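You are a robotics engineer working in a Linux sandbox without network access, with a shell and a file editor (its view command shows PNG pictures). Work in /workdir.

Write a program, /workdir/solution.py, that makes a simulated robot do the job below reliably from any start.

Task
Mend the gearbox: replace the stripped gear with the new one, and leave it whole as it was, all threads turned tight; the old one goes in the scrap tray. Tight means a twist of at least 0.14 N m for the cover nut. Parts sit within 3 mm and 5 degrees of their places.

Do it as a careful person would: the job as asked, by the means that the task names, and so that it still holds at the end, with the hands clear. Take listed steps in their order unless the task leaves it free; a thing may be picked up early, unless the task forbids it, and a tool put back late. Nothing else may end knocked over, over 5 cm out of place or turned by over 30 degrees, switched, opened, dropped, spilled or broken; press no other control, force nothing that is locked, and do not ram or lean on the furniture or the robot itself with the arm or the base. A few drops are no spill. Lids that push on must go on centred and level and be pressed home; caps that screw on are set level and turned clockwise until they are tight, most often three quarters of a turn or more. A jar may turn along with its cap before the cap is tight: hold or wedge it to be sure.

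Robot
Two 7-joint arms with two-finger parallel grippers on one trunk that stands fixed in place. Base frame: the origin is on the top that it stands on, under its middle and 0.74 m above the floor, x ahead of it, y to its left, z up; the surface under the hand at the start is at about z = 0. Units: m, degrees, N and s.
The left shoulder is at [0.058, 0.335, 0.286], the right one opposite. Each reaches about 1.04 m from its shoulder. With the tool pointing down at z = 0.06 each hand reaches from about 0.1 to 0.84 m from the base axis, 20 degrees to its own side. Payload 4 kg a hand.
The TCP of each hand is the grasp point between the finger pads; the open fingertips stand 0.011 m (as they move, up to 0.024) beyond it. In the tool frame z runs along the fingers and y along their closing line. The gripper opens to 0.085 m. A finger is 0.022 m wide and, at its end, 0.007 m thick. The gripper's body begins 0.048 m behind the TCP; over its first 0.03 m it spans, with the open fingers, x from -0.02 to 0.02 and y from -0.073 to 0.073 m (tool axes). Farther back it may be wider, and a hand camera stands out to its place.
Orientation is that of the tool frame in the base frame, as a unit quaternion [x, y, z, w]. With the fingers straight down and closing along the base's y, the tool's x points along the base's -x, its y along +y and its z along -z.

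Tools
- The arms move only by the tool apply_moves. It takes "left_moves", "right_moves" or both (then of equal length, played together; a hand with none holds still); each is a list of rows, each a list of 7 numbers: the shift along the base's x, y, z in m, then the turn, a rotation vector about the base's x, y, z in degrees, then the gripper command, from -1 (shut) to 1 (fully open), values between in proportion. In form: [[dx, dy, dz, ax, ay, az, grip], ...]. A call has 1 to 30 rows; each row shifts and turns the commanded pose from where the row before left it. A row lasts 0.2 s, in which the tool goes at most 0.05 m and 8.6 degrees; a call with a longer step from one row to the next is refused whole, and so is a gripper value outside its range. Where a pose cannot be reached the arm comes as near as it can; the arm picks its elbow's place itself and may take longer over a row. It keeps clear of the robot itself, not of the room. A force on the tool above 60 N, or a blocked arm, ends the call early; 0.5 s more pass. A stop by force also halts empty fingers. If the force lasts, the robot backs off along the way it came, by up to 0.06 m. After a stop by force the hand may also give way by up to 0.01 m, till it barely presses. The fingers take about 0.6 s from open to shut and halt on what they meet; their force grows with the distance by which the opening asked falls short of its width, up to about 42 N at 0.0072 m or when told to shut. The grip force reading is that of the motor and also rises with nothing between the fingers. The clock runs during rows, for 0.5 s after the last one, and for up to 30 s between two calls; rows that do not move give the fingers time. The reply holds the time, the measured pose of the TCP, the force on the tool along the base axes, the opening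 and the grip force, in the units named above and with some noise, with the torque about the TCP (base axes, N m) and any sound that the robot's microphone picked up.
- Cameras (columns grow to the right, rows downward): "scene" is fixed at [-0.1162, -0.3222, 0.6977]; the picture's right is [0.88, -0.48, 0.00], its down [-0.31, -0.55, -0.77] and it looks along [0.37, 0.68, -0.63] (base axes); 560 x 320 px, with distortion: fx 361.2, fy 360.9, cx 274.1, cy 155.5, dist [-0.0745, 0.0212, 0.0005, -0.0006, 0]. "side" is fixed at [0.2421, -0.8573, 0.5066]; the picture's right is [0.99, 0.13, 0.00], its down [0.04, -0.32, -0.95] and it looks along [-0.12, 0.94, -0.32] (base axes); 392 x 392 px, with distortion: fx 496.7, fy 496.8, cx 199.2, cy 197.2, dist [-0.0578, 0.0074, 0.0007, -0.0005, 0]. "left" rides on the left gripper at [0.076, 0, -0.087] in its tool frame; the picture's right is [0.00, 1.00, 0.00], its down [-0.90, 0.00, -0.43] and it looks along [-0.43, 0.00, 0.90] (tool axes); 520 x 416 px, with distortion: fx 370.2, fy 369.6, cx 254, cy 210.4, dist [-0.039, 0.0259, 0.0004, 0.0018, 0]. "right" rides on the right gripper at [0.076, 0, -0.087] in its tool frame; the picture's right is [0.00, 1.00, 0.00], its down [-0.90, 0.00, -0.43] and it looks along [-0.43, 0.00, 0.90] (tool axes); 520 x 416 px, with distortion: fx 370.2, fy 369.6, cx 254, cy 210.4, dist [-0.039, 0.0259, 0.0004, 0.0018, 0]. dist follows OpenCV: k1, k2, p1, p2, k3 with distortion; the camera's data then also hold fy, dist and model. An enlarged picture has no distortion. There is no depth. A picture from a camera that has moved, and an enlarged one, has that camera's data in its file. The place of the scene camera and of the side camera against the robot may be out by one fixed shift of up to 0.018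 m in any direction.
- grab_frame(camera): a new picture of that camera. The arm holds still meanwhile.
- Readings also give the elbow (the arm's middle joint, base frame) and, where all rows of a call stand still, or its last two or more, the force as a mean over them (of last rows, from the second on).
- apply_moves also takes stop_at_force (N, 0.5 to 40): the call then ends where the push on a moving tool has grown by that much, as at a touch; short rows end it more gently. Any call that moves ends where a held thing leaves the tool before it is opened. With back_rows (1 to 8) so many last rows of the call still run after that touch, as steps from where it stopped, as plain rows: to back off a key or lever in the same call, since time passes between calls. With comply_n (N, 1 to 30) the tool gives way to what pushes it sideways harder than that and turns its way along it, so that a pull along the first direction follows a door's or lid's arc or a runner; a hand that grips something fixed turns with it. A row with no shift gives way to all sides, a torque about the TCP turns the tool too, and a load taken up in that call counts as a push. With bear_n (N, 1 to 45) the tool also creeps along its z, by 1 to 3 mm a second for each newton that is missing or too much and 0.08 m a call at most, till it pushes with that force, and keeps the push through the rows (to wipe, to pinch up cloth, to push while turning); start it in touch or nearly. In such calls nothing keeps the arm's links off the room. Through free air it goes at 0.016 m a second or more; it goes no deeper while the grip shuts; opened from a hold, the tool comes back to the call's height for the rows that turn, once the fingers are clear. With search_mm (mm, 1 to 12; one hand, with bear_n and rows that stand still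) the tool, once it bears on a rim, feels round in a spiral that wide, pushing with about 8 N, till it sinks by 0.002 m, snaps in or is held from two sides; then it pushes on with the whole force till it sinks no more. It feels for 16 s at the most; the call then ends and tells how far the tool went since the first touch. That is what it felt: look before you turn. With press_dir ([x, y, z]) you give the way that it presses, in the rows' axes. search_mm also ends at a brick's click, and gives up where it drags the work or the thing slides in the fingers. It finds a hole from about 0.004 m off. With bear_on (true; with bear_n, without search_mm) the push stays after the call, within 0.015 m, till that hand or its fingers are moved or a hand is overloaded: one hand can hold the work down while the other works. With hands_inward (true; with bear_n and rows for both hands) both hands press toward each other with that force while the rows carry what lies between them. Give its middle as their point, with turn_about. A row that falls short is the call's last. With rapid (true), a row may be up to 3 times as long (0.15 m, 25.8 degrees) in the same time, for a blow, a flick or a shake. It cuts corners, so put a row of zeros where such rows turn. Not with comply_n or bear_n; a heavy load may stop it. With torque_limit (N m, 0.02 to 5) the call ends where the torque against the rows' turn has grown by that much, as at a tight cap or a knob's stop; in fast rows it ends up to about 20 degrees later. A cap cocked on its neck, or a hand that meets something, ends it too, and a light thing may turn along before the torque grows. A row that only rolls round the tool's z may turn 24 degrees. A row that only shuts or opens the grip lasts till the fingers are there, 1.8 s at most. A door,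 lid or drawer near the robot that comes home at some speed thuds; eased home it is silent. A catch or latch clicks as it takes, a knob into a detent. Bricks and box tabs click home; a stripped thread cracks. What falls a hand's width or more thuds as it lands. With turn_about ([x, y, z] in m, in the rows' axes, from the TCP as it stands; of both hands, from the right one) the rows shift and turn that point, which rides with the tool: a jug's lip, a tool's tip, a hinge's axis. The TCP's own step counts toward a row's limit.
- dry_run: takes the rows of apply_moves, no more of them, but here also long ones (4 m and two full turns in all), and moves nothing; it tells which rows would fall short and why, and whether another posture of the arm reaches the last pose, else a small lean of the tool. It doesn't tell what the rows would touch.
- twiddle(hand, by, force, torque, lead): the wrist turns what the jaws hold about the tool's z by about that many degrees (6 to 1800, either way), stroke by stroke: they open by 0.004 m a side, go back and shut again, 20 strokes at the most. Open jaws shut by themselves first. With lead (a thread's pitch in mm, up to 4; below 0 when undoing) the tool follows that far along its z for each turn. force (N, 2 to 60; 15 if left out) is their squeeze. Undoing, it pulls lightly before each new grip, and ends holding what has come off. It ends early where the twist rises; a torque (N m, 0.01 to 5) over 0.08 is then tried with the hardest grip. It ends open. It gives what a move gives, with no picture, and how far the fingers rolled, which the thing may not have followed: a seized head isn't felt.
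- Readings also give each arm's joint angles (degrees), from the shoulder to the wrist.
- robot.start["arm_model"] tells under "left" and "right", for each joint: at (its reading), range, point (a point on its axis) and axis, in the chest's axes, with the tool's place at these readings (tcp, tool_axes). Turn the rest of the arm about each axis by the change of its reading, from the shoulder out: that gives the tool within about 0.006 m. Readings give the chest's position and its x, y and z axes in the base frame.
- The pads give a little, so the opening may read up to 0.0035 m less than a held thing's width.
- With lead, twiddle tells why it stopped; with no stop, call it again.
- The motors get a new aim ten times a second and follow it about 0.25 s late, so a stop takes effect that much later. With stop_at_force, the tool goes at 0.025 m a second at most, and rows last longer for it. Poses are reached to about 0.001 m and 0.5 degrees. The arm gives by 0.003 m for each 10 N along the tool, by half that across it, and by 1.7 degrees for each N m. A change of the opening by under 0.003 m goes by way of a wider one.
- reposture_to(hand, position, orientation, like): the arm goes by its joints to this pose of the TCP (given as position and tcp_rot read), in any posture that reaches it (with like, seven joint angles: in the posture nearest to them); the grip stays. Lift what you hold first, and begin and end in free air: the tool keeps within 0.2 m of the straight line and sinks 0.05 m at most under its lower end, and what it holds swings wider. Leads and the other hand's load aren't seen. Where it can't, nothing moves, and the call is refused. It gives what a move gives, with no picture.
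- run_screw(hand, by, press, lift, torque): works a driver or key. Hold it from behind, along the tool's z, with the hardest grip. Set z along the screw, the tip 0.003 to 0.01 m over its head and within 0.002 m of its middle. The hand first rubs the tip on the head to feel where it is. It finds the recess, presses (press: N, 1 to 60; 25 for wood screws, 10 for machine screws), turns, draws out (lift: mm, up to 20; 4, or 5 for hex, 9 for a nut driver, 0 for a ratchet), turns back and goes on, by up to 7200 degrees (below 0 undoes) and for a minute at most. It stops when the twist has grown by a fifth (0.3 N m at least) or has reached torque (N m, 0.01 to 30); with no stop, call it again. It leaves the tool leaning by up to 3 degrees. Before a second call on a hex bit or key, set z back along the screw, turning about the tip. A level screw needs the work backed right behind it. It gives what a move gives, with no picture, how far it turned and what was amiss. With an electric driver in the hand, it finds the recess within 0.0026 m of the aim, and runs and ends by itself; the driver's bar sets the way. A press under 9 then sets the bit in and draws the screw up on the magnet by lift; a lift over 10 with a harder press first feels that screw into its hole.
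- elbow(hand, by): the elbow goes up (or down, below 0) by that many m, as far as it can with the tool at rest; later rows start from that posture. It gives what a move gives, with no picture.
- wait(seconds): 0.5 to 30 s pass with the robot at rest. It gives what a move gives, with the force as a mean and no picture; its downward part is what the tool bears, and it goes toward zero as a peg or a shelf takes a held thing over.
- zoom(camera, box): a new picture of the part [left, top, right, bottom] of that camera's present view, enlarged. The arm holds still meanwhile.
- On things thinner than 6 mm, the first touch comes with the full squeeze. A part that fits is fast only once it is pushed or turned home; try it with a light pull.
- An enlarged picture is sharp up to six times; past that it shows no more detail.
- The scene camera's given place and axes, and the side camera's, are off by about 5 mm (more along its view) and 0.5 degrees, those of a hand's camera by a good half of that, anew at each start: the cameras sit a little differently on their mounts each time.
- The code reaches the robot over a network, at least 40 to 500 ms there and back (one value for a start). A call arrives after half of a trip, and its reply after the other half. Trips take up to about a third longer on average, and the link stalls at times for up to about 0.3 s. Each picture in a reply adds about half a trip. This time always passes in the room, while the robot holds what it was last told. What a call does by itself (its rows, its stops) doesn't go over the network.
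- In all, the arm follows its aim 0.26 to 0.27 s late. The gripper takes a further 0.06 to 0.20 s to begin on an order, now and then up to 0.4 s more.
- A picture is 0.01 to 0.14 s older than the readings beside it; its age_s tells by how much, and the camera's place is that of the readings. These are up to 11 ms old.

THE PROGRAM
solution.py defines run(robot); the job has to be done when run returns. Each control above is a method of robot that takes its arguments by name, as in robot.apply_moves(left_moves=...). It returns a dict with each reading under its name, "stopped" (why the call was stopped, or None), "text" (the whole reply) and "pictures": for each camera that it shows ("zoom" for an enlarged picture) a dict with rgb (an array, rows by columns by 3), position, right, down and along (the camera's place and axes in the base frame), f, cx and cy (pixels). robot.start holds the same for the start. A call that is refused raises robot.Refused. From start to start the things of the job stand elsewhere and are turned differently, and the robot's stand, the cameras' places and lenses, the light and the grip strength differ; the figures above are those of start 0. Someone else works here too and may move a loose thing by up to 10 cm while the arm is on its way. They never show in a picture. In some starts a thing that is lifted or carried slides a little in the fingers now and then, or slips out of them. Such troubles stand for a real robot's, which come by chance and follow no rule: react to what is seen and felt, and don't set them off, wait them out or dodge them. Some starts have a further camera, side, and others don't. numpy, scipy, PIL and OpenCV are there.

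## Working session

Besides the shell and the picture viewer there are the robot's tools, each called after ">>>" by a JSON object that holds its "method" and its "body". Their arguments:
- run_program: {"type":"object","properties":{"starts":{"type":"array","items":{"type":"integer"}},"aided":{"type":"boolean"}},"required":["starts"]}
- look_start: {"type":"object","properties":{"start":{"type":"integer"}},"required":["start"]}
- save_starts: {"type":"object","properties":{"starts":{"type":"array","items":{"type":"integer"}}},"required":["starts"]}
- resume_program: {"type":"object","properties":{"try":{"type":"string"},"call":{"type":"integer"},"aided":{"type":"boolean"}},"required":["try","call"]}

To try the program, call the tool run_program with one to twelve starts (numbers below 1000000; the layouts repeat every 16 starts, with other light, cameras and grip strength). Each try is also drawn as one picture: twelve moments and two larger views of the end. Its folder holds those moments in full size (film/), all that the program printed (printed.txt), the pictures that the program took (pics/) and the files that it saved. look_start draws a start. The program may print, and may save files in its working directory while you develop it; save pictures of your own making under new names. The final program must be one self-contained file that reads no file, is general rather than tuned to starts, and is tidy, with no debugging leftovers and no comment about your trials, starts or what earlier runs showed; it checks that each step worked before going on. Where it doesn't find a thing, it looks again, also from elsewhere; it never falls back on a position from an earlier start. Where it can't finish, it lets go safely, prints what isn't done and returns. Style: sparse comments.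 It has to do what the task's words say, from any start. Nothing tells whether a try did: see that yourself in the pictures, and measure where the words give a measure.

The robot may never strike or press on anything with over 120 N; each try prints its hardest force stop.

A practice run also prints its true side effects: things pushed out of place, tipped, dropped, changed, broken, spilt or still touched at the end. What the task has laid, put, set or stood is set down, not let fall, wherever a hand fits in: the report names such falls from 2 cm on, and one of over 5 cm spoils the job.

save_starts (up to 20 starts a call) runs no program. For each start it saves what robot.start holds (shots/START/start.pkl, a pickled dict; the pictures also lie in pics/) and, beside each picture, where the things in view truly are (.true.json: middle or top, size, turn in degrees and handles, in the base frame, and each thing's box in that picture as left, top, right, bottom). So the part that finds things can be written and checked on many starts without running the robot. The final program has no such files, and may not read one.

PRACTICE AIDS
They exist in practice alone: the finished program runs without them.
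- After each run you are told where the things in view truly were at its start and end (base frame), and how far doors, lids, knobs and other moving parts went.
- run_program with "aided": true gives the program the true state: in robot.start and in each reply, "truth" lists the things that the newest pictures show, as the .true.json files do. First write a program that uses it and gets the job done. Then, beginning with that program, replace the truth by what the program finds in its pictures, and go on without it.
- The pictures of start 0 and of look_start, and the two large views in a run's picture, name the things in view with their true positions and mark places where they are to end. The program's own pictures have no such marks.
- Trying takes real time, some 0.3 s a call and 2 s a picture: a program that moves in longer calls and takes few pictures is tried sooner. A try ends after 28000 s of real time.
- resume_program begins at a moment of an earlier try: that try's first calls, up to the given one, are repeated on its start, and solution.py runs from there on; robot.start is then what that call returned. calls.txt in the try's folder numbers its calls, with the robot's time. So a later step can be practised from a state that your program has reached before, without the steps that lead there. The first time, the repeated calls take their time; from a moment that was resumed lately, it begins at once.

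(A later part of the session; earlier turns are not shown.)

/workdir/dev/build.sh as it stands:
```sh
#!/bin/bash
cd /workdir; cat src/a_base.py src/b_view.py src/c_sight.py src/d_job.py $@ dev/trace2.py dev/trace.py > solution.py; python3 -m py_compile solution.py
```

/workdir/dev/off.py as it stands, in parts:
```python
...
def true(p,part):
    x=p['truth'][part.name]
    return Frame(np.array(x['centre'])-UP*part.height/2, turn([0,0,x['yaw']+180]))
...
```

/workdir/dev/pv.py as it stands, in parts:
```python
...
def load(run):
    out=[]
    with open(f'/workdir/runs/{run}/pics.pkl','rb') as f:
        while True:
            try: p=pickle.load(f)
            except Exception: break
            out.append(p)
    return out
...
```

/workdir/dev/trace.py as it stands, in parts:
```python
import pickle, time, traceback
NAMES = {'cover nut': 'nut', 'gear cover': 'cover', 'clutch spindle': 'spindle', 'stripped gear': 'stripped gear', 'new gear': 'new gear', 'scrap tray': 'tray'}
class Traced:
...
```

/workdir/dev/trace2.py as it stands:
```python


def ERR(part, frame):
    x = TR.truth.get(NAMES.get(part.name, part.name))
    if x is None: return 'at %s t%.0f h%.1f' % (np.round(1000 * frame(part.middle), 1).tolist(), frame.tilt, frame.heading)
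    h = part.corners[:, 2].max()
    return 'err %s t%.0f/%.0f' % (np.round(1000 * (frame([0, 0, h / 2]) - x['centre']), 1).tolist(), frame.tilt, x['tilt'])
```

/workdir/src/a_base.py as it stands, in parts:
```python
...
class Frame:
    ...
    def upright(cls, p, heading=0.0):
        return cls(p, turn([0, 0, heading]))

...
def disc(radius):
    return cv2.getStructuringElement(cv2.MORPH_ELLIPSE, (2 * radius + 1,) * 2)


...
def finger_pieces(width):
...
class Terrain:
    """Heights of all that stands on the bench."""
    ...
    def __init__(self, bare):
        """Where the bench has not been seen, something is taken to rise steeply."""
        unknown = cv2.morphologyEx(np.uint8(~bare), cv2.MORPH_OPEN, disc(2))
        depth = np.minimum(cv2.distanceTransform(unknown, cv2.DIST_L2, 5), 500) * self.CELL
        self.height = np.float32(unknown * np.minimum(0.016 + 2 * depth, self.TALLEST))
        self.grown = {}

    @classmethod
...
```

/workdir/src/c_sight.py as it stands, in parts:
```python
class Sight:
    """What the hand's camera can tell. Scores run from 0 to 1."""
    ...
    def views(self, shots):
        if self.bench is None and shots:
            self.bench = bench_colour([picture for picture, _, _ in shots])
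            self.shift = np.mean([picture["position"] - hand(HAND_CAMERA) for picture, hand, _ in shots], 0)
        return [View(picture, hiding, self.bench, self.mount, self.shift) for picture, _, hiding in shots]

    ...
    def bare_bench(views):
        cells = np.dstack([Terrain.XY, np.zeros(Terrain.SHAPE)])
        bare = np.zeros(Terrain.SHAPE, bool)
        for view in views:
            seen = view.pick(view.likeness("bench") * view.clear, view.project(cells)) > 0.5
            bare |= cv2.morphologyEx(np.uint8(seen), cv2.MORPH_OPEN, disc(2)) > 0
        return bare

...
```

```bash
cd /workdir; sed -n 50,100p runs/031_start5/log.txt | cut -c1-230
```

```text
46 dry no 2: right hand would fall short: row 1, 2 (row 1: the arm would meet the robot's body; short by 0.0 m and 36.0 degrees; no clear posture reaches the last pose from here; it does with the tool turned by [4.0, 14.0, 0.0] de
47 dry no 2: right hand would fall short: row 1, 2 (row 1: the arm would meet the robot's body; short by 0.0 m and 28.0 degrees; no clear posture reaches the last pose from here; it does with the tool turned by [7.0, 13.0, 0.0] de
48 dry no 2: right hand would fall short: row 1, 2 (row 1: the arm would meet the robot's body; short by 0.0 m and 21.0 degrees; no clear posture reaches the last pose from here; it does with the tool turned by [11.0, 11.0, 0.0] d
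49 dry ok
# span -270 -150
50 app5 t60.2 [160.6 276.9 91.2] y-269.4 l0.0 F[0.1, 0.4, 0.0] M[-0.02, 0.04, 0.02] w28.0 g0  
51 app1 t61.0 [160.5 276.8 90.7] y-269.0 l0.0 F[-0.9, -0.5, -0.3] M[0.01, -0.01, 0.0] w28.0 g0  
52 app1 t61.8 [160.4 276.8 90.8] y-269.0 l0.0 F[0.1, -0.2, 0.2] M[0.03, -0.01, 0.03] w28.0 g0  
53 app1 t62.6 [160.4 276.8 90.8] y-269.0 l0.0 F[-0.7, 0.7, -0.1] M[0.01, 0.0, -0.04] w28.0 g0  
54 app1 t63.4 [160.4 276.8 90.8] y-269.0 l0.0 F[-0.4, 0.5, -0.4] M[-0.02, 0.01, -0.01] w28.0 g0  
55 app1 t64.3 [160.1 276.8 90.9] y-269.2 l0.1 F[-1.3, 0.0, -0.2] M[-0.01, -0.01, 0.01] w19.9 g41  
56 app15 t67.9 [160.5 277.9 91.3] y-150.5 l0.3 F[1.5, 3.5, -0.5] M[0.13, -0.03, -0.02] w19.9 g41  nut[160, 278, 69] y28 t0 
57 app5 t69.8 [160.6 277.9 91.3] y-150.5 l0.3 F[0.4, -0.2, 0.5] M[0.0, -0.01, 0.01] w19.9 g41 stop=4 nut[160, 277, 69] y29 t0 stopped in row 5 (right hand): the force on the tool changed by as much as was asked; the commanded pose
58 app7 t73.1 [159.6 277.3 91.0] y-266.4 l0.2 F[0.0, -0.6, 0.1] M[-0.01, -0.02, -0.01] w27.8 g0  right hand out of reach, approached as far as the arm can: row 7 (row 7: the arm would meet the robot's body; short by 0.0 m and 4.0 
59 app1 t74.1 [159.9 277.1 90.8] y-266.4 l0.1 F[0.5, 0.1, -0.2] M[-0.01, 0.0, -0.01] w19.8 g40  
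60 app5 t76.1 [160.3 277.6 91.2] y-151.0 l0.1 F[0.9, 2.0, -0.2] M[-0.01, -0.13, 0.03] w19.8 g40  nut[160, 277, 70] y144 t0 right hand out of reach, approached as far as the arm can: row 5 (row 5: the arm would meet the robot's bod
61 app5 t77.3 [160.3 277.7 91.2] y-150.9 l0.1 F[0.1, 0.8, 0.1] M[-0.09, -0.1, 0.01] w19.8 g41 stop=4 stopped in row 4 (right hand): the force on the tool changed by as much as was asked; the commanded pose now lies on the row's li
62 app7 t80.0 [159.3 277.4 92.1] y-269.5 l0.1 F[1.1, 0.3, 0.7] M[0.0, 0.01, -0.01] w27.5 g0  
63 app1 t81.2 [160.0 276.6 91.0] y-269.4 l0.1 F[-1.5, -0.3, -0.3] M[-0.05, -0.16, -0.01] w20.1 g41  nut[160, 278, 70] y144 t0 
64 app5 t83.2 [161.0 278.0 91.4] y-150.6 l0.3 F[0.1, 3.2, -0.4] M[-0.1, -0.05, -0.01] w20.1 g41  nut[160, 277, 70] y-97 t0 
65 app5 t84.7 [160.9 278.0 91.4] y-150.5 l0.3 F[-0.1, 3.6, -3.8] M[-0.02, -0.04, -0.02] w20.1 g40 stop=4 
# turned 360
66 app2 t85.7 [160.9 277.9 91.4] y-150.5 l0.3 F[0.5, 5.1, -9.0] M[0.09, -0.07, 0.03] w20.1 g40 stop=10 
# == set down nut
67 dry ok
68 app13 t88.9 [162.6 261.9 135.4] y-153.6 l0.9 F[-0.3, 0.3, -0.7] M[-0.02, 0.0, 0.01] w0.0 g33  nut[160, 277, 70] y-98 t0 stopped in row 5 (right hand): the held thing left the tool; the commanded pose is now the measured one
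# TROUBLE the nut has slipped out
69 app8 t91.1 [162.3 262.2 171.7] y-153.9 l1.1 F[0.6, -0.6, 0.7] M[0.0, 0.0, 0.02] w0.0 g33 stop=10 
# == find nut
70 app1 t92.7 [162.3 262.2 171.7] y-153.9 l1.1 F[0.9, -0.3, 0.8] M[-0.01, 0.0, 0.04] w84.9 g0  
71 dry no 2: right hand would fall short: row 2 (row 2: the arm would meet the other arm; short by 0.029 m and 18.0 degrees; no clear posture reaches the last pose from here; it does with the tool turned by [11.0, 11.0, 0.0] degre
72 dry no 3: right hand would fall short: row 2, 3 (row 2: the arm would meet the other arm; short by 0.027 m and 0.0 degrees; no clear posture reaches the last pose from here; it does with the tool turned by [11.0, 11.0, 0.0] deg
73 dry no 3: right hand would fall short: row 2, 3 (row 2: the arm would meet the other arm; short by 0.0 m and 17.0 degrees; no clear posture reaches the last pose from here; it does with the tool turned by [11.0, 11.0, 0.0] degr
74 dry no 3: right hand would fall short: row 3 (row 3: the arm would meet the other arm; short by 0.006 m and 0.0 degrees; no clear posture reaches the last pose from here; it does with the tool turned by [11.0, 11.0, 0.0] degree
75 dry no 3: right hand would fall short: row 3 (row 3: the arm would meet the other arm; short by 0.004 m and 1.0 degrees; no clear posture reaches the last pose from here; it does with the tool turned by [11.0, 11.0, 0.0] degree
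76 dry no 5: right hand would fall short: row 5 (row 5: the arm would meet the other arm; short by 0.004 m and 0.0 degrees; no clear posture reaches the last pose from here; it does with the tool turned by [11.0, 11.0, 0.0] degree
77 dry no 2: right hand would fall short: row 2 (row 2: the arm would meet the other arm; short by 0.017 m and 15.0 degrees; no clear posture reaches the last pose from here; it does with the tool turned by [15.0, 0.0, 0.0] degree
78 dry no 3: right hand would fall short: row 2, 3 (row 2: the arm would meet the other arm; short by 0.029 m and 0.0 degrees; no clear posture reaches the last pose from here; it does with the tool turned by [15.0, 0.0, 0.0] degr
79 dry ok
80 app8 t95.8 [133.5 260.6 209.9] y-179.9 l0.3 F[-0.3, 0.2, 0.3] M[-0.03, 0.01, 0.01] w84.9 g0  forme[125, -142, 20] y-90 t0 
81 pic around nut
82 dry no 3: right hand would fall short: row 2, 3 (row 2: the arm would meet the other arm; short by 0.02 m and 44.0 degrees; another posture of the arm reaches the last pose)
83 dry ok
84 app15 t99.7 [160.9 232.9 209.7] y-89.8 l-0.4 F[0.8, 0.9, 0.0] M[-0.04, 0.01, -0.01] w84.9 g0  forme[37, -142, 20] y-92 t0 
85 pic around nut
86 dry no 5: right hand would fall short: row 5 (row 5: the arm would meet the other arm; short by 0.003 m and 9.0 degrees; no clear posture reaches the last pose from here; it does with the tool turned by [11.0, 11.0, 0.0] degree
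87 dry no 6: right hand would fall short: row 2, 3, 4, 5, 6 (row 2: the arm would meet the other arm; short by 0.015 m and 0.0 degrees; no clear posture reaches the last pose from here; it does with the tool turned by [11.0, 11.0,
88 dry no 6: right hand would fall short: row 6 (row 6: the arm would meet the other arm; short by 0.014 m and 0.0 degrees; no clear posture reaches the last pose from here; it does with the tool turned by [11.0, 11.0, 0.0] degree
89 dry no 6: right hand would fall short: row 6 (row 6: the arm would meet the other arm; short by 0.012 m and 0.0 degrees; no clear posture reaches the last pose from here; it does with the tool turned by [11.0, 11.0, 0.0] degree
90 dry no 6: right hand would fall short: row 6 (row 6: the arm would meet the other arm; short by 0.006 m and 6.0 degrees; no clear posture reaches the last pose from here; it does with the tool turned by [11.0, 11.0, 0.0] degree
91 dry no 7: right hand would fall short: row 7 (row 7: the arm would meet the other arm; short by 0.014 m and 0.0 degrees; no clear posture reaches the last pose from here; it does with the tool turned by [11.0, 11.0, 0.0] degree
```

```bash
cd /workdir; python3 - <<'E'
import pickle,glob,json
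import numpy as np
for f in sorted(glob.glob('shots/*/start.pkl'), key=lambda f:int(f.split('/')[1]))[:16]:
    s=pickle.load(open(f,'rb'))
    m=s['arm_model']['right']; P=np.array(m['point']); 
    tr={}
    for j in glob.glob(f.replace('start.pkl','pics/*.true.json'))+glob.glob(f.replace('start.pkl','*.true.json')):
        t=json.load(open(j))
        for x in (t['things'] if isinstance(t,dict) else t):
            if 'centre' in x: tr[x['name']]=np.round(x['centre'],3).tolist()
    print(f.split('/')[1], np.round(np.array(s['chest position'])+P[1],3), round(np.linalg.norm(P[3]-P[1]),4), round(np.linalg.norm(P[5]-P[3]),4), round(np.linalg.norm(P[5]-m['tcp']),4), {k:v for k,v in tr.items() if k in('new gear','scrap tray','cover nut')})
E
```

```text
0 [ 0.064 -0.333  0.286] 0.4208 0.3144 0.3095 {'new gear': [0.262, 0.419, 0.024], 'cover nut': [0.16, 0.228, 0.069], 'scrap tray': [0.177, 0.039, 0.013]}
1 [ 0.064 -0.333  0.286] 0.4208 0.3145 0.3095 {'new gear': [0.239, 0.323, 0.024], 'cover nut': [0.16, 0.228, 0.069]}
2 [ 0.064 -0.334  0.286] 0.4208 0.3145 0.3095 {'new gear': [0.241, 0.186, 0.024], 'cover nut': [0.16, 0.228, 0.069], 'scrap tray': [0.044, 0.172, 0.013]}
3 [ 0.064 -0.334  0.286] 0.4208 0.3145 0.3095 {'new gear': [0.238, 0.304, 0.024], 'cover nut': [0.16, 0.228, 0.069], 'scrap tray': [0.141, 0.032, 0.013]}
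4 [ 0.064 -0.334  0.286] 0.4208 0.3144 0.3095 {'new gear': [0.05, 0.146, 0.024], 'cover nut': [0.16, 0.228, 0.069], 'scrap tray': [0.123, 0.037, 0.013]}
5 [ 0.064 -0.333  0.286] 0.4208 0.3145 0.3095 {'new gear': [0.229, 0.102, 0.024], 'cover nut': [0.16, 0.278, 0.069]}
6 [ 0.064 -0.334  0.286] 0.4208 0.3144 0.3095 {'new gear': [0.249, 0.389, 0.024], 'cover nut': [0.16, 0.228, 0.069], 'scrap tray': [0.209, 0.003, 0.013]}
7 [ 0.064 -0.334  0.286] 0.4209 0.3145 0.3095 {'new gear': [0.085, 0.101, 0.024], 'cover nut': [0.16, 0.228, 0.069], 'scrap tray': [0.168, -0.001, 0.013]}
8 [ 0.064 -0.333  0.286] 0.4208 0.3144 0.3095 {'new gear': [0.242, 0.301, 0.024], 'cover nut': [0.16, 0.228, 0.069], 'scrap tray': [0.175, 0.06, 0.013]}
9 [ 0.064 -0.334  0.286] 0.4208 0.3145 0.3095 {'new gear': [0.041, 0.111, 0.024], 'cover nut': [0.16, 0.228, 0.069], 'scrap tray': [0.14, 0.022, 0.013]}
10 [ 0.064 -0.334  0.286] 0.4208 0.3144 0.3095 {'new gear': [0.064, 0.218, 0.024], 'cover nut': [0.16, 0.228, 0.069], 'scrap tray': [0.126, 0.012, 0.013]}
11 [ 0.064 -0.333  0.286] 0.4208 0.3145 0.3095 {'new gear': [0.081, 0.05, 0.024], 'cover nut': [0.16, 0.228, 0.069], 'scrap tray': [0.196, 0.071, 0.013]}
12 [ 0.064 -0.334  0.286] 0.4207 0.3145 0.3095 {'new gear': [0.264, 0.421, 0.024], 'cover nut': [0.16, 0.228, 0.069], 'scrap tray': [0.189, 0.03, 0.013]}
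13 [ 0.064 -0.334  0.286] 0.4208 0.3144 0.3095 {'new gear': [0.245, 0.164, 0.024], 'cover nut': [0.16, 0.228, 0.069], 'scrap tray': [0.169, 0.017, 0.013]}
14 [ 0.064 -0.334  0.286] 0.4208 0.3144 0.3095 {'new gear': [0.066, 0.245, 0.024], 'cover nut': [0.16, 0.228, 0.069], 'scrap tray': [0.121, 0.0, 0.013]}
15 [ 0.064 -0.333  0.286] 0.4208 0.3144 0.3095 {'new gear': [0.06, 0.141, 0.024], 'cover nut': [0.16, 0.228, 0.069], 'scrap tray': [0.13, 0.023, 0.013]}
```

```bash
cd /workdir; sed -n 272,300p runs/031_start5/log.txt | cut -c1-250 | sed 's/right hand out of reach, approached as far as the arm can/OOR/; s/stopped in row/S/; s/(right hand): the force.*//'
```

```text
254 app1 t193.4 [159.9 278.1 92.1] y-240.1 l-0.2 F[1.0, 2.0, 0.5] M[0.0, -0.04, -0.01] w20.3 g41  nut[160, 277, 71] y128 t0 
255 app4 t194.8 [159.3 277.3 92.1] y-165.4 l0.1 F[1.0, 1.5, -0.8] M[-0.1, -0.17, -0.02] w20.3 g41  nut[160, 277, 71] y-158 t0 
256 app5 t196.2 [159.3 277.3 92.1] y-165.1 l0.2 F[-0.2, -0.2, -0.2] M[0.01, 0.02, 0.02] w20.3 g41 stop=4 nut[160, 278, 71] y-157 t0 S 4 
257 app6 t199.4 [161.3 276.0 93.4] y-240.0 l-0.3 F[0.1, 0.0, -0.2] M[0.04, 0.03, 0.02] w28.0 g0  
258 app1 t200.2 [160.2 278.2 92.3] y-239.9 l-0.3 F[0.4, 1.7, -0.5] M[0.03, -0.06, 0.03] w28.0 g0  
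259 app1 t201.7 [158.8 277.6 92.3] y-239.9 l-0.3 F[-0.5, -0.2, 0.6] M[0.02, 0.0, -0.01] w28.0 g0  
260 app1 t202.5 [159.7 276.8 92.5] y-240.0 l-0.3 F[-0.3, 0.5, 1.1] M[0.02, -0.02, 0.04] w28.0 g0  
261 app1 t203.7 [160.0 277.1 92.7] y-239.9 l-0.3 F[1.3, 0.9, 1.3] M[0.03, 0.02, 0.01] w20.1 g41  nut[160, 277, 71] y-157 t0 
262 app4 t205.1 [160.0 277.7 92.9] y-165.2 l0.3 F[1.1, -1.4, 0.7] M[-0.07, -0.12, -0.01] w20.1 g41  nut[160, 277, 71] y-83 t0 
263 app5 t206.4 [160.0 277.7 92.9] y-164.8 l0.3 F[0.8, -1.1, -0.5] M[-0.03, -0.02, -0.01] w20.1 g41 stop=4 nut[160, 278, 71] y-83 t0 S 4 
264 app6 t208.2 [158.4 277.6 93.0] y-188.6 l-0.1 F[0.7, -0.2, -0.6] M[0.02, -0.01, 0.02] w28.2 g0  OOR: row 4 (row 4: the arm would meet the robot's body; short by 0.0 m and 14.0 degrees)
265 app1 t209.0 [160.0 277.9 92.9] y-188.4 l-0.1 F[-0.2, 0.0, 0.5] M[0.02, 0.0, -0.01] w28.2 g0  
266 app1 t210.2 [159.9 277.4 92.8] y-188.4 l-0.1 F[-1.1, -0.4, 0.0] M[-0.1, -0.01, 0.01] w20.0 g41  nut[160, 277, 71] y-83 t0 
267 app4 t212.2 [159.9 277.5 92.9] y-151.3 l-0.1 F[0.4, 0.7, -1.8] M[-0.01, -0.02, -0.04] w20.0 g41  nut[160, 277, 71] y-45 t0 OOR: row 3 (row 3: the arm would meet the robot's body; short by 0.00
268 app5 t213.6 [159.9 277.5 92.9] y-151.3 l-0.1 F[0.1, 0.3, -0.8] M[0.0, 0.0, -0.02] w20.0 g41 stop=4 nut[160, 278, 71] y-45 t0 S 4 
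269 app6 t216.7 [161.8 277.8 94.9] y-239.7 l0.0 F[-0.6, -0.1, 0.3] M[0.0, 0.03, 0.04] w27.6 g0  
270 app1 t217.5 [159.6 277.5 92.8] y-239.7 l0.1 F[-0.4, -0.3, -0.5] M[-0.02, -0.03, 0.0] w27.6 g0  
271 app1 t218.6 [159.9 277.7 93.2] y-239.6 l0.1 F[1.0, 0.0, -0.3] M[-0.01, 0.05, -0.01] w19.7 g41  nut[160, 277, 71] y-45 t0 
272 app4 t220.0 [159.7 277.3 93.4] y-164.3 l0.0 F[-1.0, 1.3, 0.8] M[-0.1, -0.08, 0.02] w19.7 g40  nut[160, 277, 71] y30 t0 
273 app5 t221.3 [159.8 277.3 93.4] y-164.6 l0.0 F[-1.0, 0.8, 0.5] M[-0.1, -0.01, 0.02] w19.7 g41 stop=4 S 4 
274 app6 t223.4 [158.8 277.8 93.5] y-240.3 l-0.2 F[0.8, 0.6, 0.2] M[-0.01, 0.02, -0.02] w27.7 g0  
275 app1 t224.2 [160.1 277.7 93.0] y-240.1 l-0.1 F[-0.4, -0.1, 0.2] M[0.01, 0.02, 0.0] w27.7 g0  
276 app1 t225.4 [159.9 277.6 93.2] y-240.1 l-0.1 F[-0.6, 0.4, -0.4] M[-0.08, 0.08, -0.02] w19.9 g41  
277 app4 t227.0 [159.8 277.6 93.5] y-165.1 l0.1 F[-1.2, -1.0, 0.0] M[-0.01, 0.01, -0.03] w19.9 g40  nut[160, 277, 72] y105 t0 
278 app5 t228.3 [159.8 277.6 93.5] y-165.1 l0.1 F[0.8, -0.3, 0.8] M[-0.04, 0.0, 0.03] w19.9 g41 stop=4 S 4 
279 app6 t230.4 [159.9 278.1 94.6] y-240.2 l-0.1 F[-0.7, 0.5, -0.3] M[0.02, 0.0, -0.03] w27.6 g0  
280 app1 t231.1 [160.7 276.6 92.7] y-239.9 l-0.1 F[-0.3, 1.3, -0.3] M[0.0, 0.0, -0.04] w27.6 g0  
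281 app1 t231.9 [159.6 276.9 94.1] y-239.9 l-0.1 F[0.2, 1.0, 0.3] M[-0.01, 0.0, 0.01] w27.6 g0  
282 app1 t233.7 [159.9 277.1 94.2] y-239.9 l-0.1 F[1.8, 0.9, 0.6] M[0.02, 0.0, 0.01] w19.8 g41  
```

```bash
cd /workdir; cat dev/pv.py; ls runs/031_start0; cat > dev/off2.py <<'E'
import pickle, sys, glob, time
import numpy as np, cv2
src=''.join(open('/workdir/src/%s.py'%n).read() for n in ('a_base','b_view','c_sight','d_job'))+open('/workdir/dev/trace2.py').read()
class _T: truth={}; tag=''
TR=_T(); NAMES = {'cover nut': 'nut', 'gear cover': 'cover', 'clutch spindle': 'spindle', 'scrap tray': 'tray'}
def note(*a): print('#',*[np.round(x,4).tolist() if isinstance(x,(np.ndarray,float)) else x for x in a])
exec(compile(src,'src','exec'))
def load(run):
    out=[]
    with open(run+'/pics.pkl','rb') as f:
        while True:
            try: p=pickle.load(f)
            except EOFError: break
            p['rgb']=cv2.imdecode(p.pop('png'),1); out.append(p)
    return out
def shot(p):
    hand=Frame(p['tcp'],Rotation.from_quat(p['quat']).as_matrix())
    return p,hand,[hand(x) for x in finger_pieces(p['w'])]
def sight_for(pics,run=None):
    s=Sight.__new__(Sight); s.mount=np.zeros(6); s.shift=np.zeros(3); s.bench=None
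    first=[]
    for p in pics:
        if p['tag']!='tour': break
        first.append(p)
    s.views([shot(p) for p in first])
    if run:
        for l in open(run+'/log.txt'):
            if l.startswith('# calibrated'): s.mount[:]=eval(l[l.rindex('['):])
    return s
E
python3 - <<'E'
exec(open('/workdir/dev/off2.py').read())
pics=load('runs/031_start0'); print([(p['n'],p['tag']) for p in pics])
E
grep -n "gearb\|leafl" runs/031_start0/log.txt | cut -c1-200 | head -20
```

```text
import sys, pickle, glob, cv2, numpy as np
def load(run):
    out=[]
    with open(f'/workdir/runs/{run}/pics.pkl','rb') as f:
        while True:
            try: p=pickle.load(f)
            except Exception: break
            out.append(p)
    return out
def rgb(p): return cv2.imdecode(p['png'],cv2.IMREAD_COLOR)
def sheet(ims, cols, w, path='/workdir/tmp/a.png', labels=None):
    h=int(w*0.8); rows=(len(ims)+cols-1)//cols
    S=np.zeros((rows*h,cols*w,3),np.uint8)
    for i,im in enumerate(ims):
        if im.ndim==2: im=np.dstack([im]*3)
        s=min(w/im.shape[1],h/im.shape[0]); im=cv2.resize(im,None,fx=s,fy=s,interpolation=cv2.INTER_AREA)[:h,:w]
        im=np.ascontiguousarray(im)
        if labels: cv2.putText(im,str(labels[i]),(3,13),0,0.42,(255,255,0),1)
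        S[i//cols*h:i//cols*h+im.shape[0], i%cols*w:i%cols*w+im.shape[1]]=im
    cv2.imwrite(path,S[...,::-1])
if __name__=='__main__':
    cols,w=int(sys.argv[1]),int(sys.argv[2]); ims=[];lab=[]
    for d in sorted(glob.glob('/workdir/runs/'+sys.argv[3])):
        run=d.split('/')[-1]
        for p in load(run):
            if len(sys.argv)==4 or any(a==str(p['n']) or (not a.isdigit() and p['tag'].startswith(a)) for a in sys.argv[4:]):
                ims.append(rgb(p)); lab.append(f"{run[4:].replace('start','s')} {p['n']} {p['tag']}")
    sheet(ims,cols,w,labels=lab); print(len(ims))
calls.txt
film
film.png
log.txt
pics
pics.pkl
printed.txt
solution.py
[(6, 'tour'), (9, 'tour'), (18, 'tour'), (21, 'tour'), (24, 'box'), (27, 'box'), (30, 'box'), (33, 'box'), (36, 'box'), (106, 'held nut'), (115, 'look nut'), (120, 'look cover'), (126, 'held cover'), (131, 'held cover'), (136, 'look cover'), (140, 'look spindle'), (146, 'held spindle'), (152, 'held spindle'), (153, 'look cover'), (163, 'look spindle'), (168, 'look stripped gear'), (173, 'held stripped gear'), (178, 'held stripped gear'), (179, 'look scrap tray'), (189, 'look stripped gear'), (423, 'around new gear'), (498, 'around new gear'), (607, 'inspect new gear'), (608, 'inspect new gear'), (610, 'inspect new gear'), (655, 'inspect new gear'), (738, 'inspect new gear'), (749, 'inspect new gear'), (798, 'around new gear'), (885, 'around new gear'), (888, 'around new gear'), (1011, 'around new gear'), (1093, 'around new gear'), (1096, 'around new gear'), (1174, 'inspect new gear'), (1175, 'inspect new gear'), (1177, 'inspect new gear'), (1179, 'inspect new gear'), (1224, 'inspect new gear'), (1307, 'inspect new gear'), (1310, 'inspect new gear'), (1470, 'look new gear'), (1476, 'held new gear'), (1481, 'held new gear'),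 (1488, 'look new gear'), (1494, 'look spindle'), (1498, 'held spindle'), (1507, 'held spindle'), (1514, 'look spindle'), (1521, 'look cover'), (1526, 'held cover'), (1532, 'held cover'), (1544, 'look cover'), (1550, 'look nut'), (1558, 'held nut'), (1563, 'held nut'), (1624, 'gap nut'), (1637, 'look cover'), (1638, 'gap nut')]
1:1 rep t3.1 [373.7 42.7 244.9] y0.1 l-0.0 F[-0.5, -0.5, -0.1] M[0.01, 0.03, 0.0] w84.9 g0  new g[262, 419, 24] y-95 t0 spind[160, 173, 57] y-90 t0 cover[160, 190, 58] y-90 t0 nut[160, 228, 69] y-90 t
929:887 app8 t388.8 [344.2 335.6 177.5] y-44.7 l25.3 F[-1.3, 1.1, 2.1] M[0.01, -0.1, 0.1] w85.4 g0  gearb[393, 155, 133] y-90 t0 
1007:964 app30 t403.8 [255.5 335.4 177.5] y-183.0 l-13.2 F[0.5, -0.6, 0.9] M[-0.06, 0.02, 0.01] w85.4 g0  gearb[393, 154, 133] y-90 t0 right hand out of reach, approached as far as the arm can: row 29
1357:1309 app8 t465.3 [309.9 370.7 87.7] y-44.9 l24.6 F[-1.7, 0.5, 2.6] M[-0.15, -0.2, 0.02] w85.4 g0  gearb[395, 155, 133] y-91 t0 
```

```bash
cd /workdir; python3 dev/pv.py 4 400 '031_start0' tour around; grep -h "gearbox leaf\|leaflet\|manual" runs/031_start0/printed.txt | head -3; python3 - <<'E'
import json,glob
for s in range(16):
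  for j in glob.glob('/workdir/shots/%d/pics/*.true.json'%s)+glob.glob('/workdir/shots/%d/*.true.json'%s):
    t=json.load(open(j))
    r=[x for x in (t['things'] if isinstance(t,dict) else t) if x['name'].startswith('gearb') and x.get('centre',[0,0,0])[2]>0.1]
    if r: print(s,{k:v for k,v in r[0].items() if k!='box'}); break
E
```

```text
12
0 {'name': 'gearbox leaflet', 'centre': [0.391, 0.153, 0.133], 'size': [0.42, 0.193, 0.265], 'yaw': -89.0, 'tilt': 0, 'foot_top_z': [0.0, 0.265]}
1 {'name': 'gearbox leaflet', 'centre': [0.39, 0.182, 0.133], 'size': [0.42, 0.193, 0.265], 'yaw': -89.0, 'tilt': 0, 'foot_top_z': [0.0, 0.265]}
2 {'name': 'gearbox leaflet', 'centre': [0.391, 0.178, 0.133], 'size': [0.42, 0.193, 0.265], 'yaw': -90.0, 'tilt': 0, 'foot_top_z': [0.0, 0.265]}
3 {'name': 'gearbox leaflet', 'centre': [0.384, 0.193, 0.133], 'size': [0.42, 0.193, 0.265], 'yaw': -89.0, 'tilt': 0, 'foot_top_z': [0.0, 0.265]}
4 {'name': 'gearbox leaflet', 'centre': [0.36, 0.206, 0.133], 'size': [0.42, 0.193, 0.265], 'yaw': -85.0, 'tilt': 0, 'foot_top_z': [0.0, 0.265]}
5 {'name': 'gearbox leaflet', 'centre': [0.385, 0.264, 0.133], 'size': [0.42, 0.193, 0.265], 'yaw': -88.0, 'tilt': 0, 'foot_top_z': [0.0, 0.265]}
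6 {'name': 'gearbox leaflet', 'centre': [0.389, 0.204, 0.133], 'size': [0.42, 0.193, 0.265], 'yaw': -90.0, 'tilt': 0, 'foot_top_z': [0.0, 0.265]}
7 {'name': 'gearbox leaflet', 'centre': [0.379, 0.157, 0.133], 'size': [0.42, 0.193, 0.265], 'yaw': -90.0, 'tilt': 0, 'foot_top_z': [0.0, 0.265]}
8 {'name': 'gearbox leaflet', 'centre': [0.384, 0.19, 0.133], 'size': [0.42, 0.193, 0.265], 'yaw': -90.0, 'tilt': 0, 'foot_top_z': [0.0, 0.265]}
9 {'name': 'gearbox leaflet', 'centre': [0.36, 0.202, 0.133], 'size': [0.42, 0.193, 0.265], 'yaw': -92.0, 'tilt': 0, 'foot_top_z': [0.0, 0.265]}
10 {'name': 'gearbox leaflet', 'centre': [0.356, 0.119, 0.133], 'size': [0.42, 0.193, 0.265], 'yaw': -91.0, 'tilt': 0, 'foot_top_z': [0.0, 0.265]}
11 {'name': 'gearbox leaflet', 'centre': [0.362, 0.207, 0.133], 'size': [0.42, 0.193, 0.265], 'yaw': -89.0, 'tilt': 0, 'foot_top_z': [0.0, 0.265]}
12 {'name': 'gearbox leaflet', 'centre': [0.354, 0.138, 0.133], 'size': [0.42, 0.193, 0.265], 'yaw': -93.0, 'tilt': 0, 'foot_top_z': [0.0, 0.265]}
13 {'name': 'gearbox leaflet', 'centre': [0.384, 0.19, 0.133], 'size': [0.42, 0.193, 0.265], 'yaw': -90.0, 'tilt': 0, 'foot_top_z': [0.0, 0.265]}
14 {'name': 'gearbox leaflet', 'centre': [0.367, 0.194, 0.133], 'size': [0.42, 0.193, 0.265], 'yaw': -88.0, 'tilt': 0, 'foot_top_z': [0.0, 0.265]}
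15 {'name': 'gearbox leaflet', 'centre': [0.362, 0.169, 0.133], 'size': [0.42, 0.193, 0.265], 'yaw': -96.0, 'tilt': 0, 'foot_top_z': [0.0, 0.265]}
```

View /workdir/tmp/a.png

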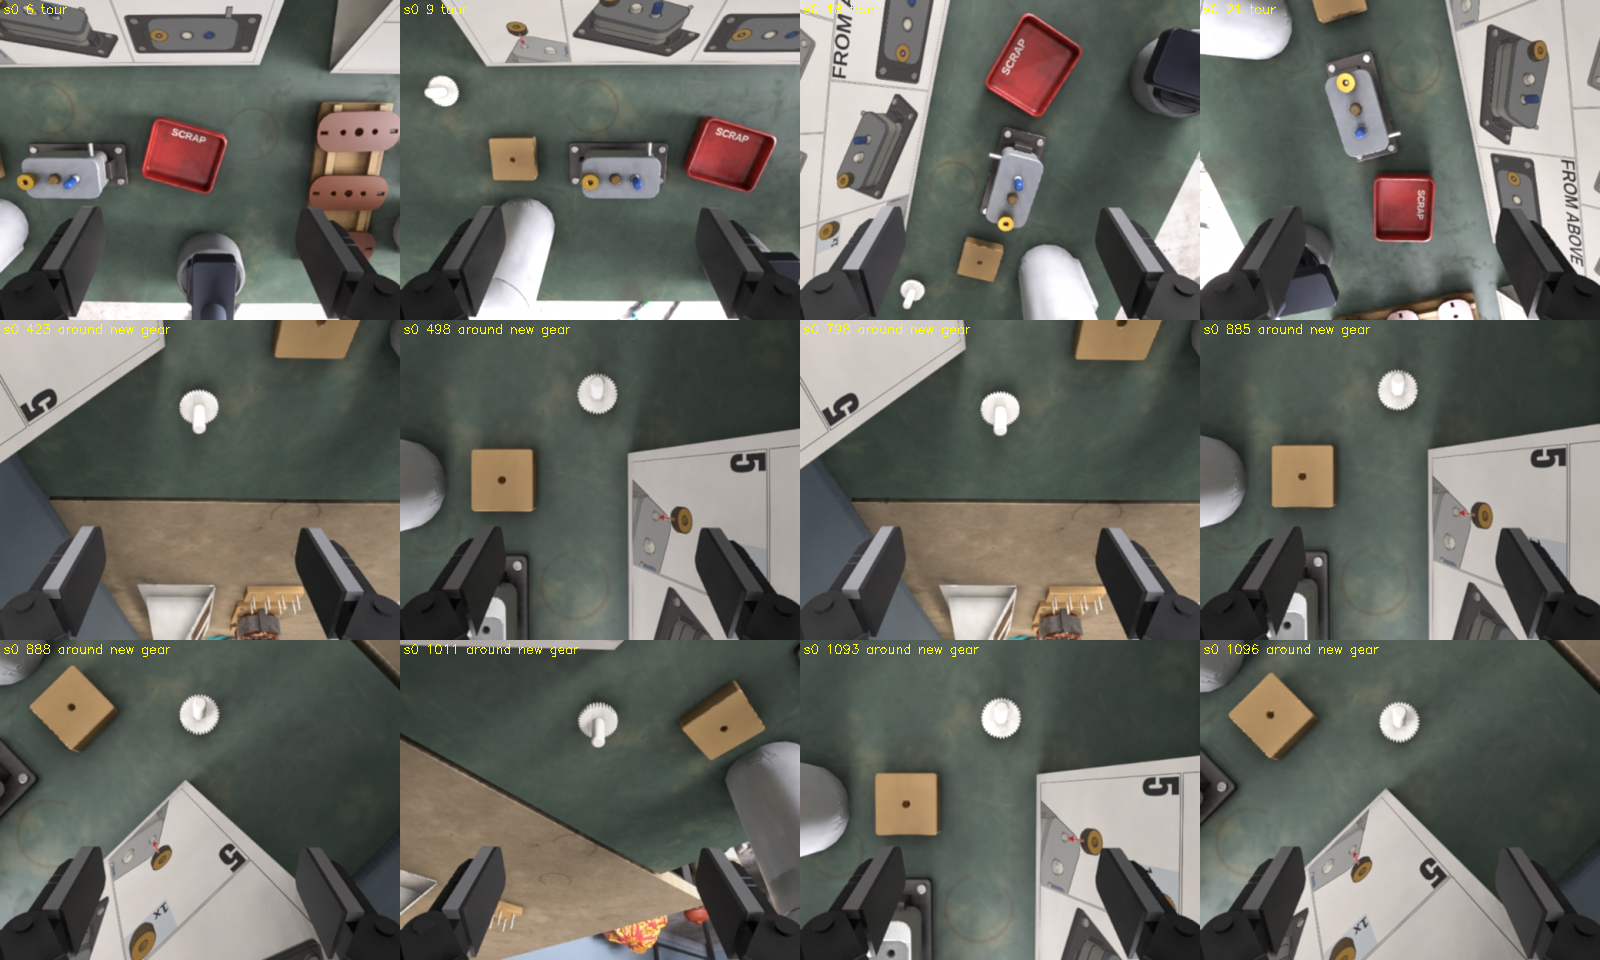

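```bash
cd /workdir; cp -r src tmp/src_v1; python3 - <<'E'
import re
p='src/a_base.py'; s=open(p).read()
s=s.replace('''        """Where the bench has not been seen, something is taken to rise steeply."""
        unknown = cv2.morphologyEx(np.uint8(~bare), cv2.MORPH_OPEN, disc(2))
        depth = np.minimum(cv2.distanceTransform(unknown, cv2.DIST_L2, 5), 500) * self.CELL
        self.height = np.float32(unknown * np.minimum(0.016 + 2 * depth, self.TALLEST))
        self.grown = {}
''','''        """Where the bench has not been seen, something is taken to rise steeply, and to go on rising towards the back."""
        unknown = cv2.morphologyEx(np.uint8(~bare), cv2.MORPH_OPEN, disc(2))
        depth = np.minimum(cv2.distanceTransform(unknown, cv2.DIST_L2, 5), 500)
        behind = np.zeros(self.SHAPE, np.float32)
        for row in range(1, self.SHAPE[0]):
            behind[row] = (behind[row - 1] + 1) * unknown[row]
        behind *= cv2.morphologyEx(unknown, cv2.MORPH_OPEN, np.ones((71, 1), np.uint8)) * np.maximum.accumulate(1 - unknown)
        behind = cv2.dilate(behind, np.ones((1, 11), np.uint8))
        self.height = np.float32(np.minimum(0.016 * unknown + 2 * self.CELL * np.maximum(depth, behind), self.TALLEST))
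        self.grown = {}
''')
open(p,'w').write(s)
E
cat > dev/t10.py <<'E'
exec(open('/workdir/dev/off2.py').read())
run=sys.argv[1]; pics=load(run); s=sight_for(pics,run)
ims=[]
for tags in (('tour',),('tour','around'),('tour','around','inspect')):
    views=s.views([shot(p) for p in pics if p['tag'].startswith(tags)])
    bare=s.bare_bench(views); t0=time.time(); g=Terrain(bare); print(time.time()-t0)
    im=cv2.applyColorMap(np.uint8(g.height/0.27*255),cv2.COLORMAP_JET); im[bare&(g.height==0)]=0
    x=pics[-1]['truth'].get('gearbox leaflet')
    if x:
        c=Frame.upright(x['centre'],x['yaw'])(np.array([[1,1,0],[1,-1,0],[-1,-1,0],[-1,1,0]])*np.array(x['size'])/2)
        cv2.polylines(im,[np.int32((c[:,:2]-Terrain.LOW)/Terrain.CELL)[:,::-1].copy()],True,(255,255,255),1)
    ims.append(im[::-1,::-1])
cv2.imwrite('/workdir/tmp/a.png',np.hstack(ims))
E
python3 dev/t10.py runs/031_start0
```

```text
0.005452156066894531
0.0052013397216796875
0.005131244659423828
```

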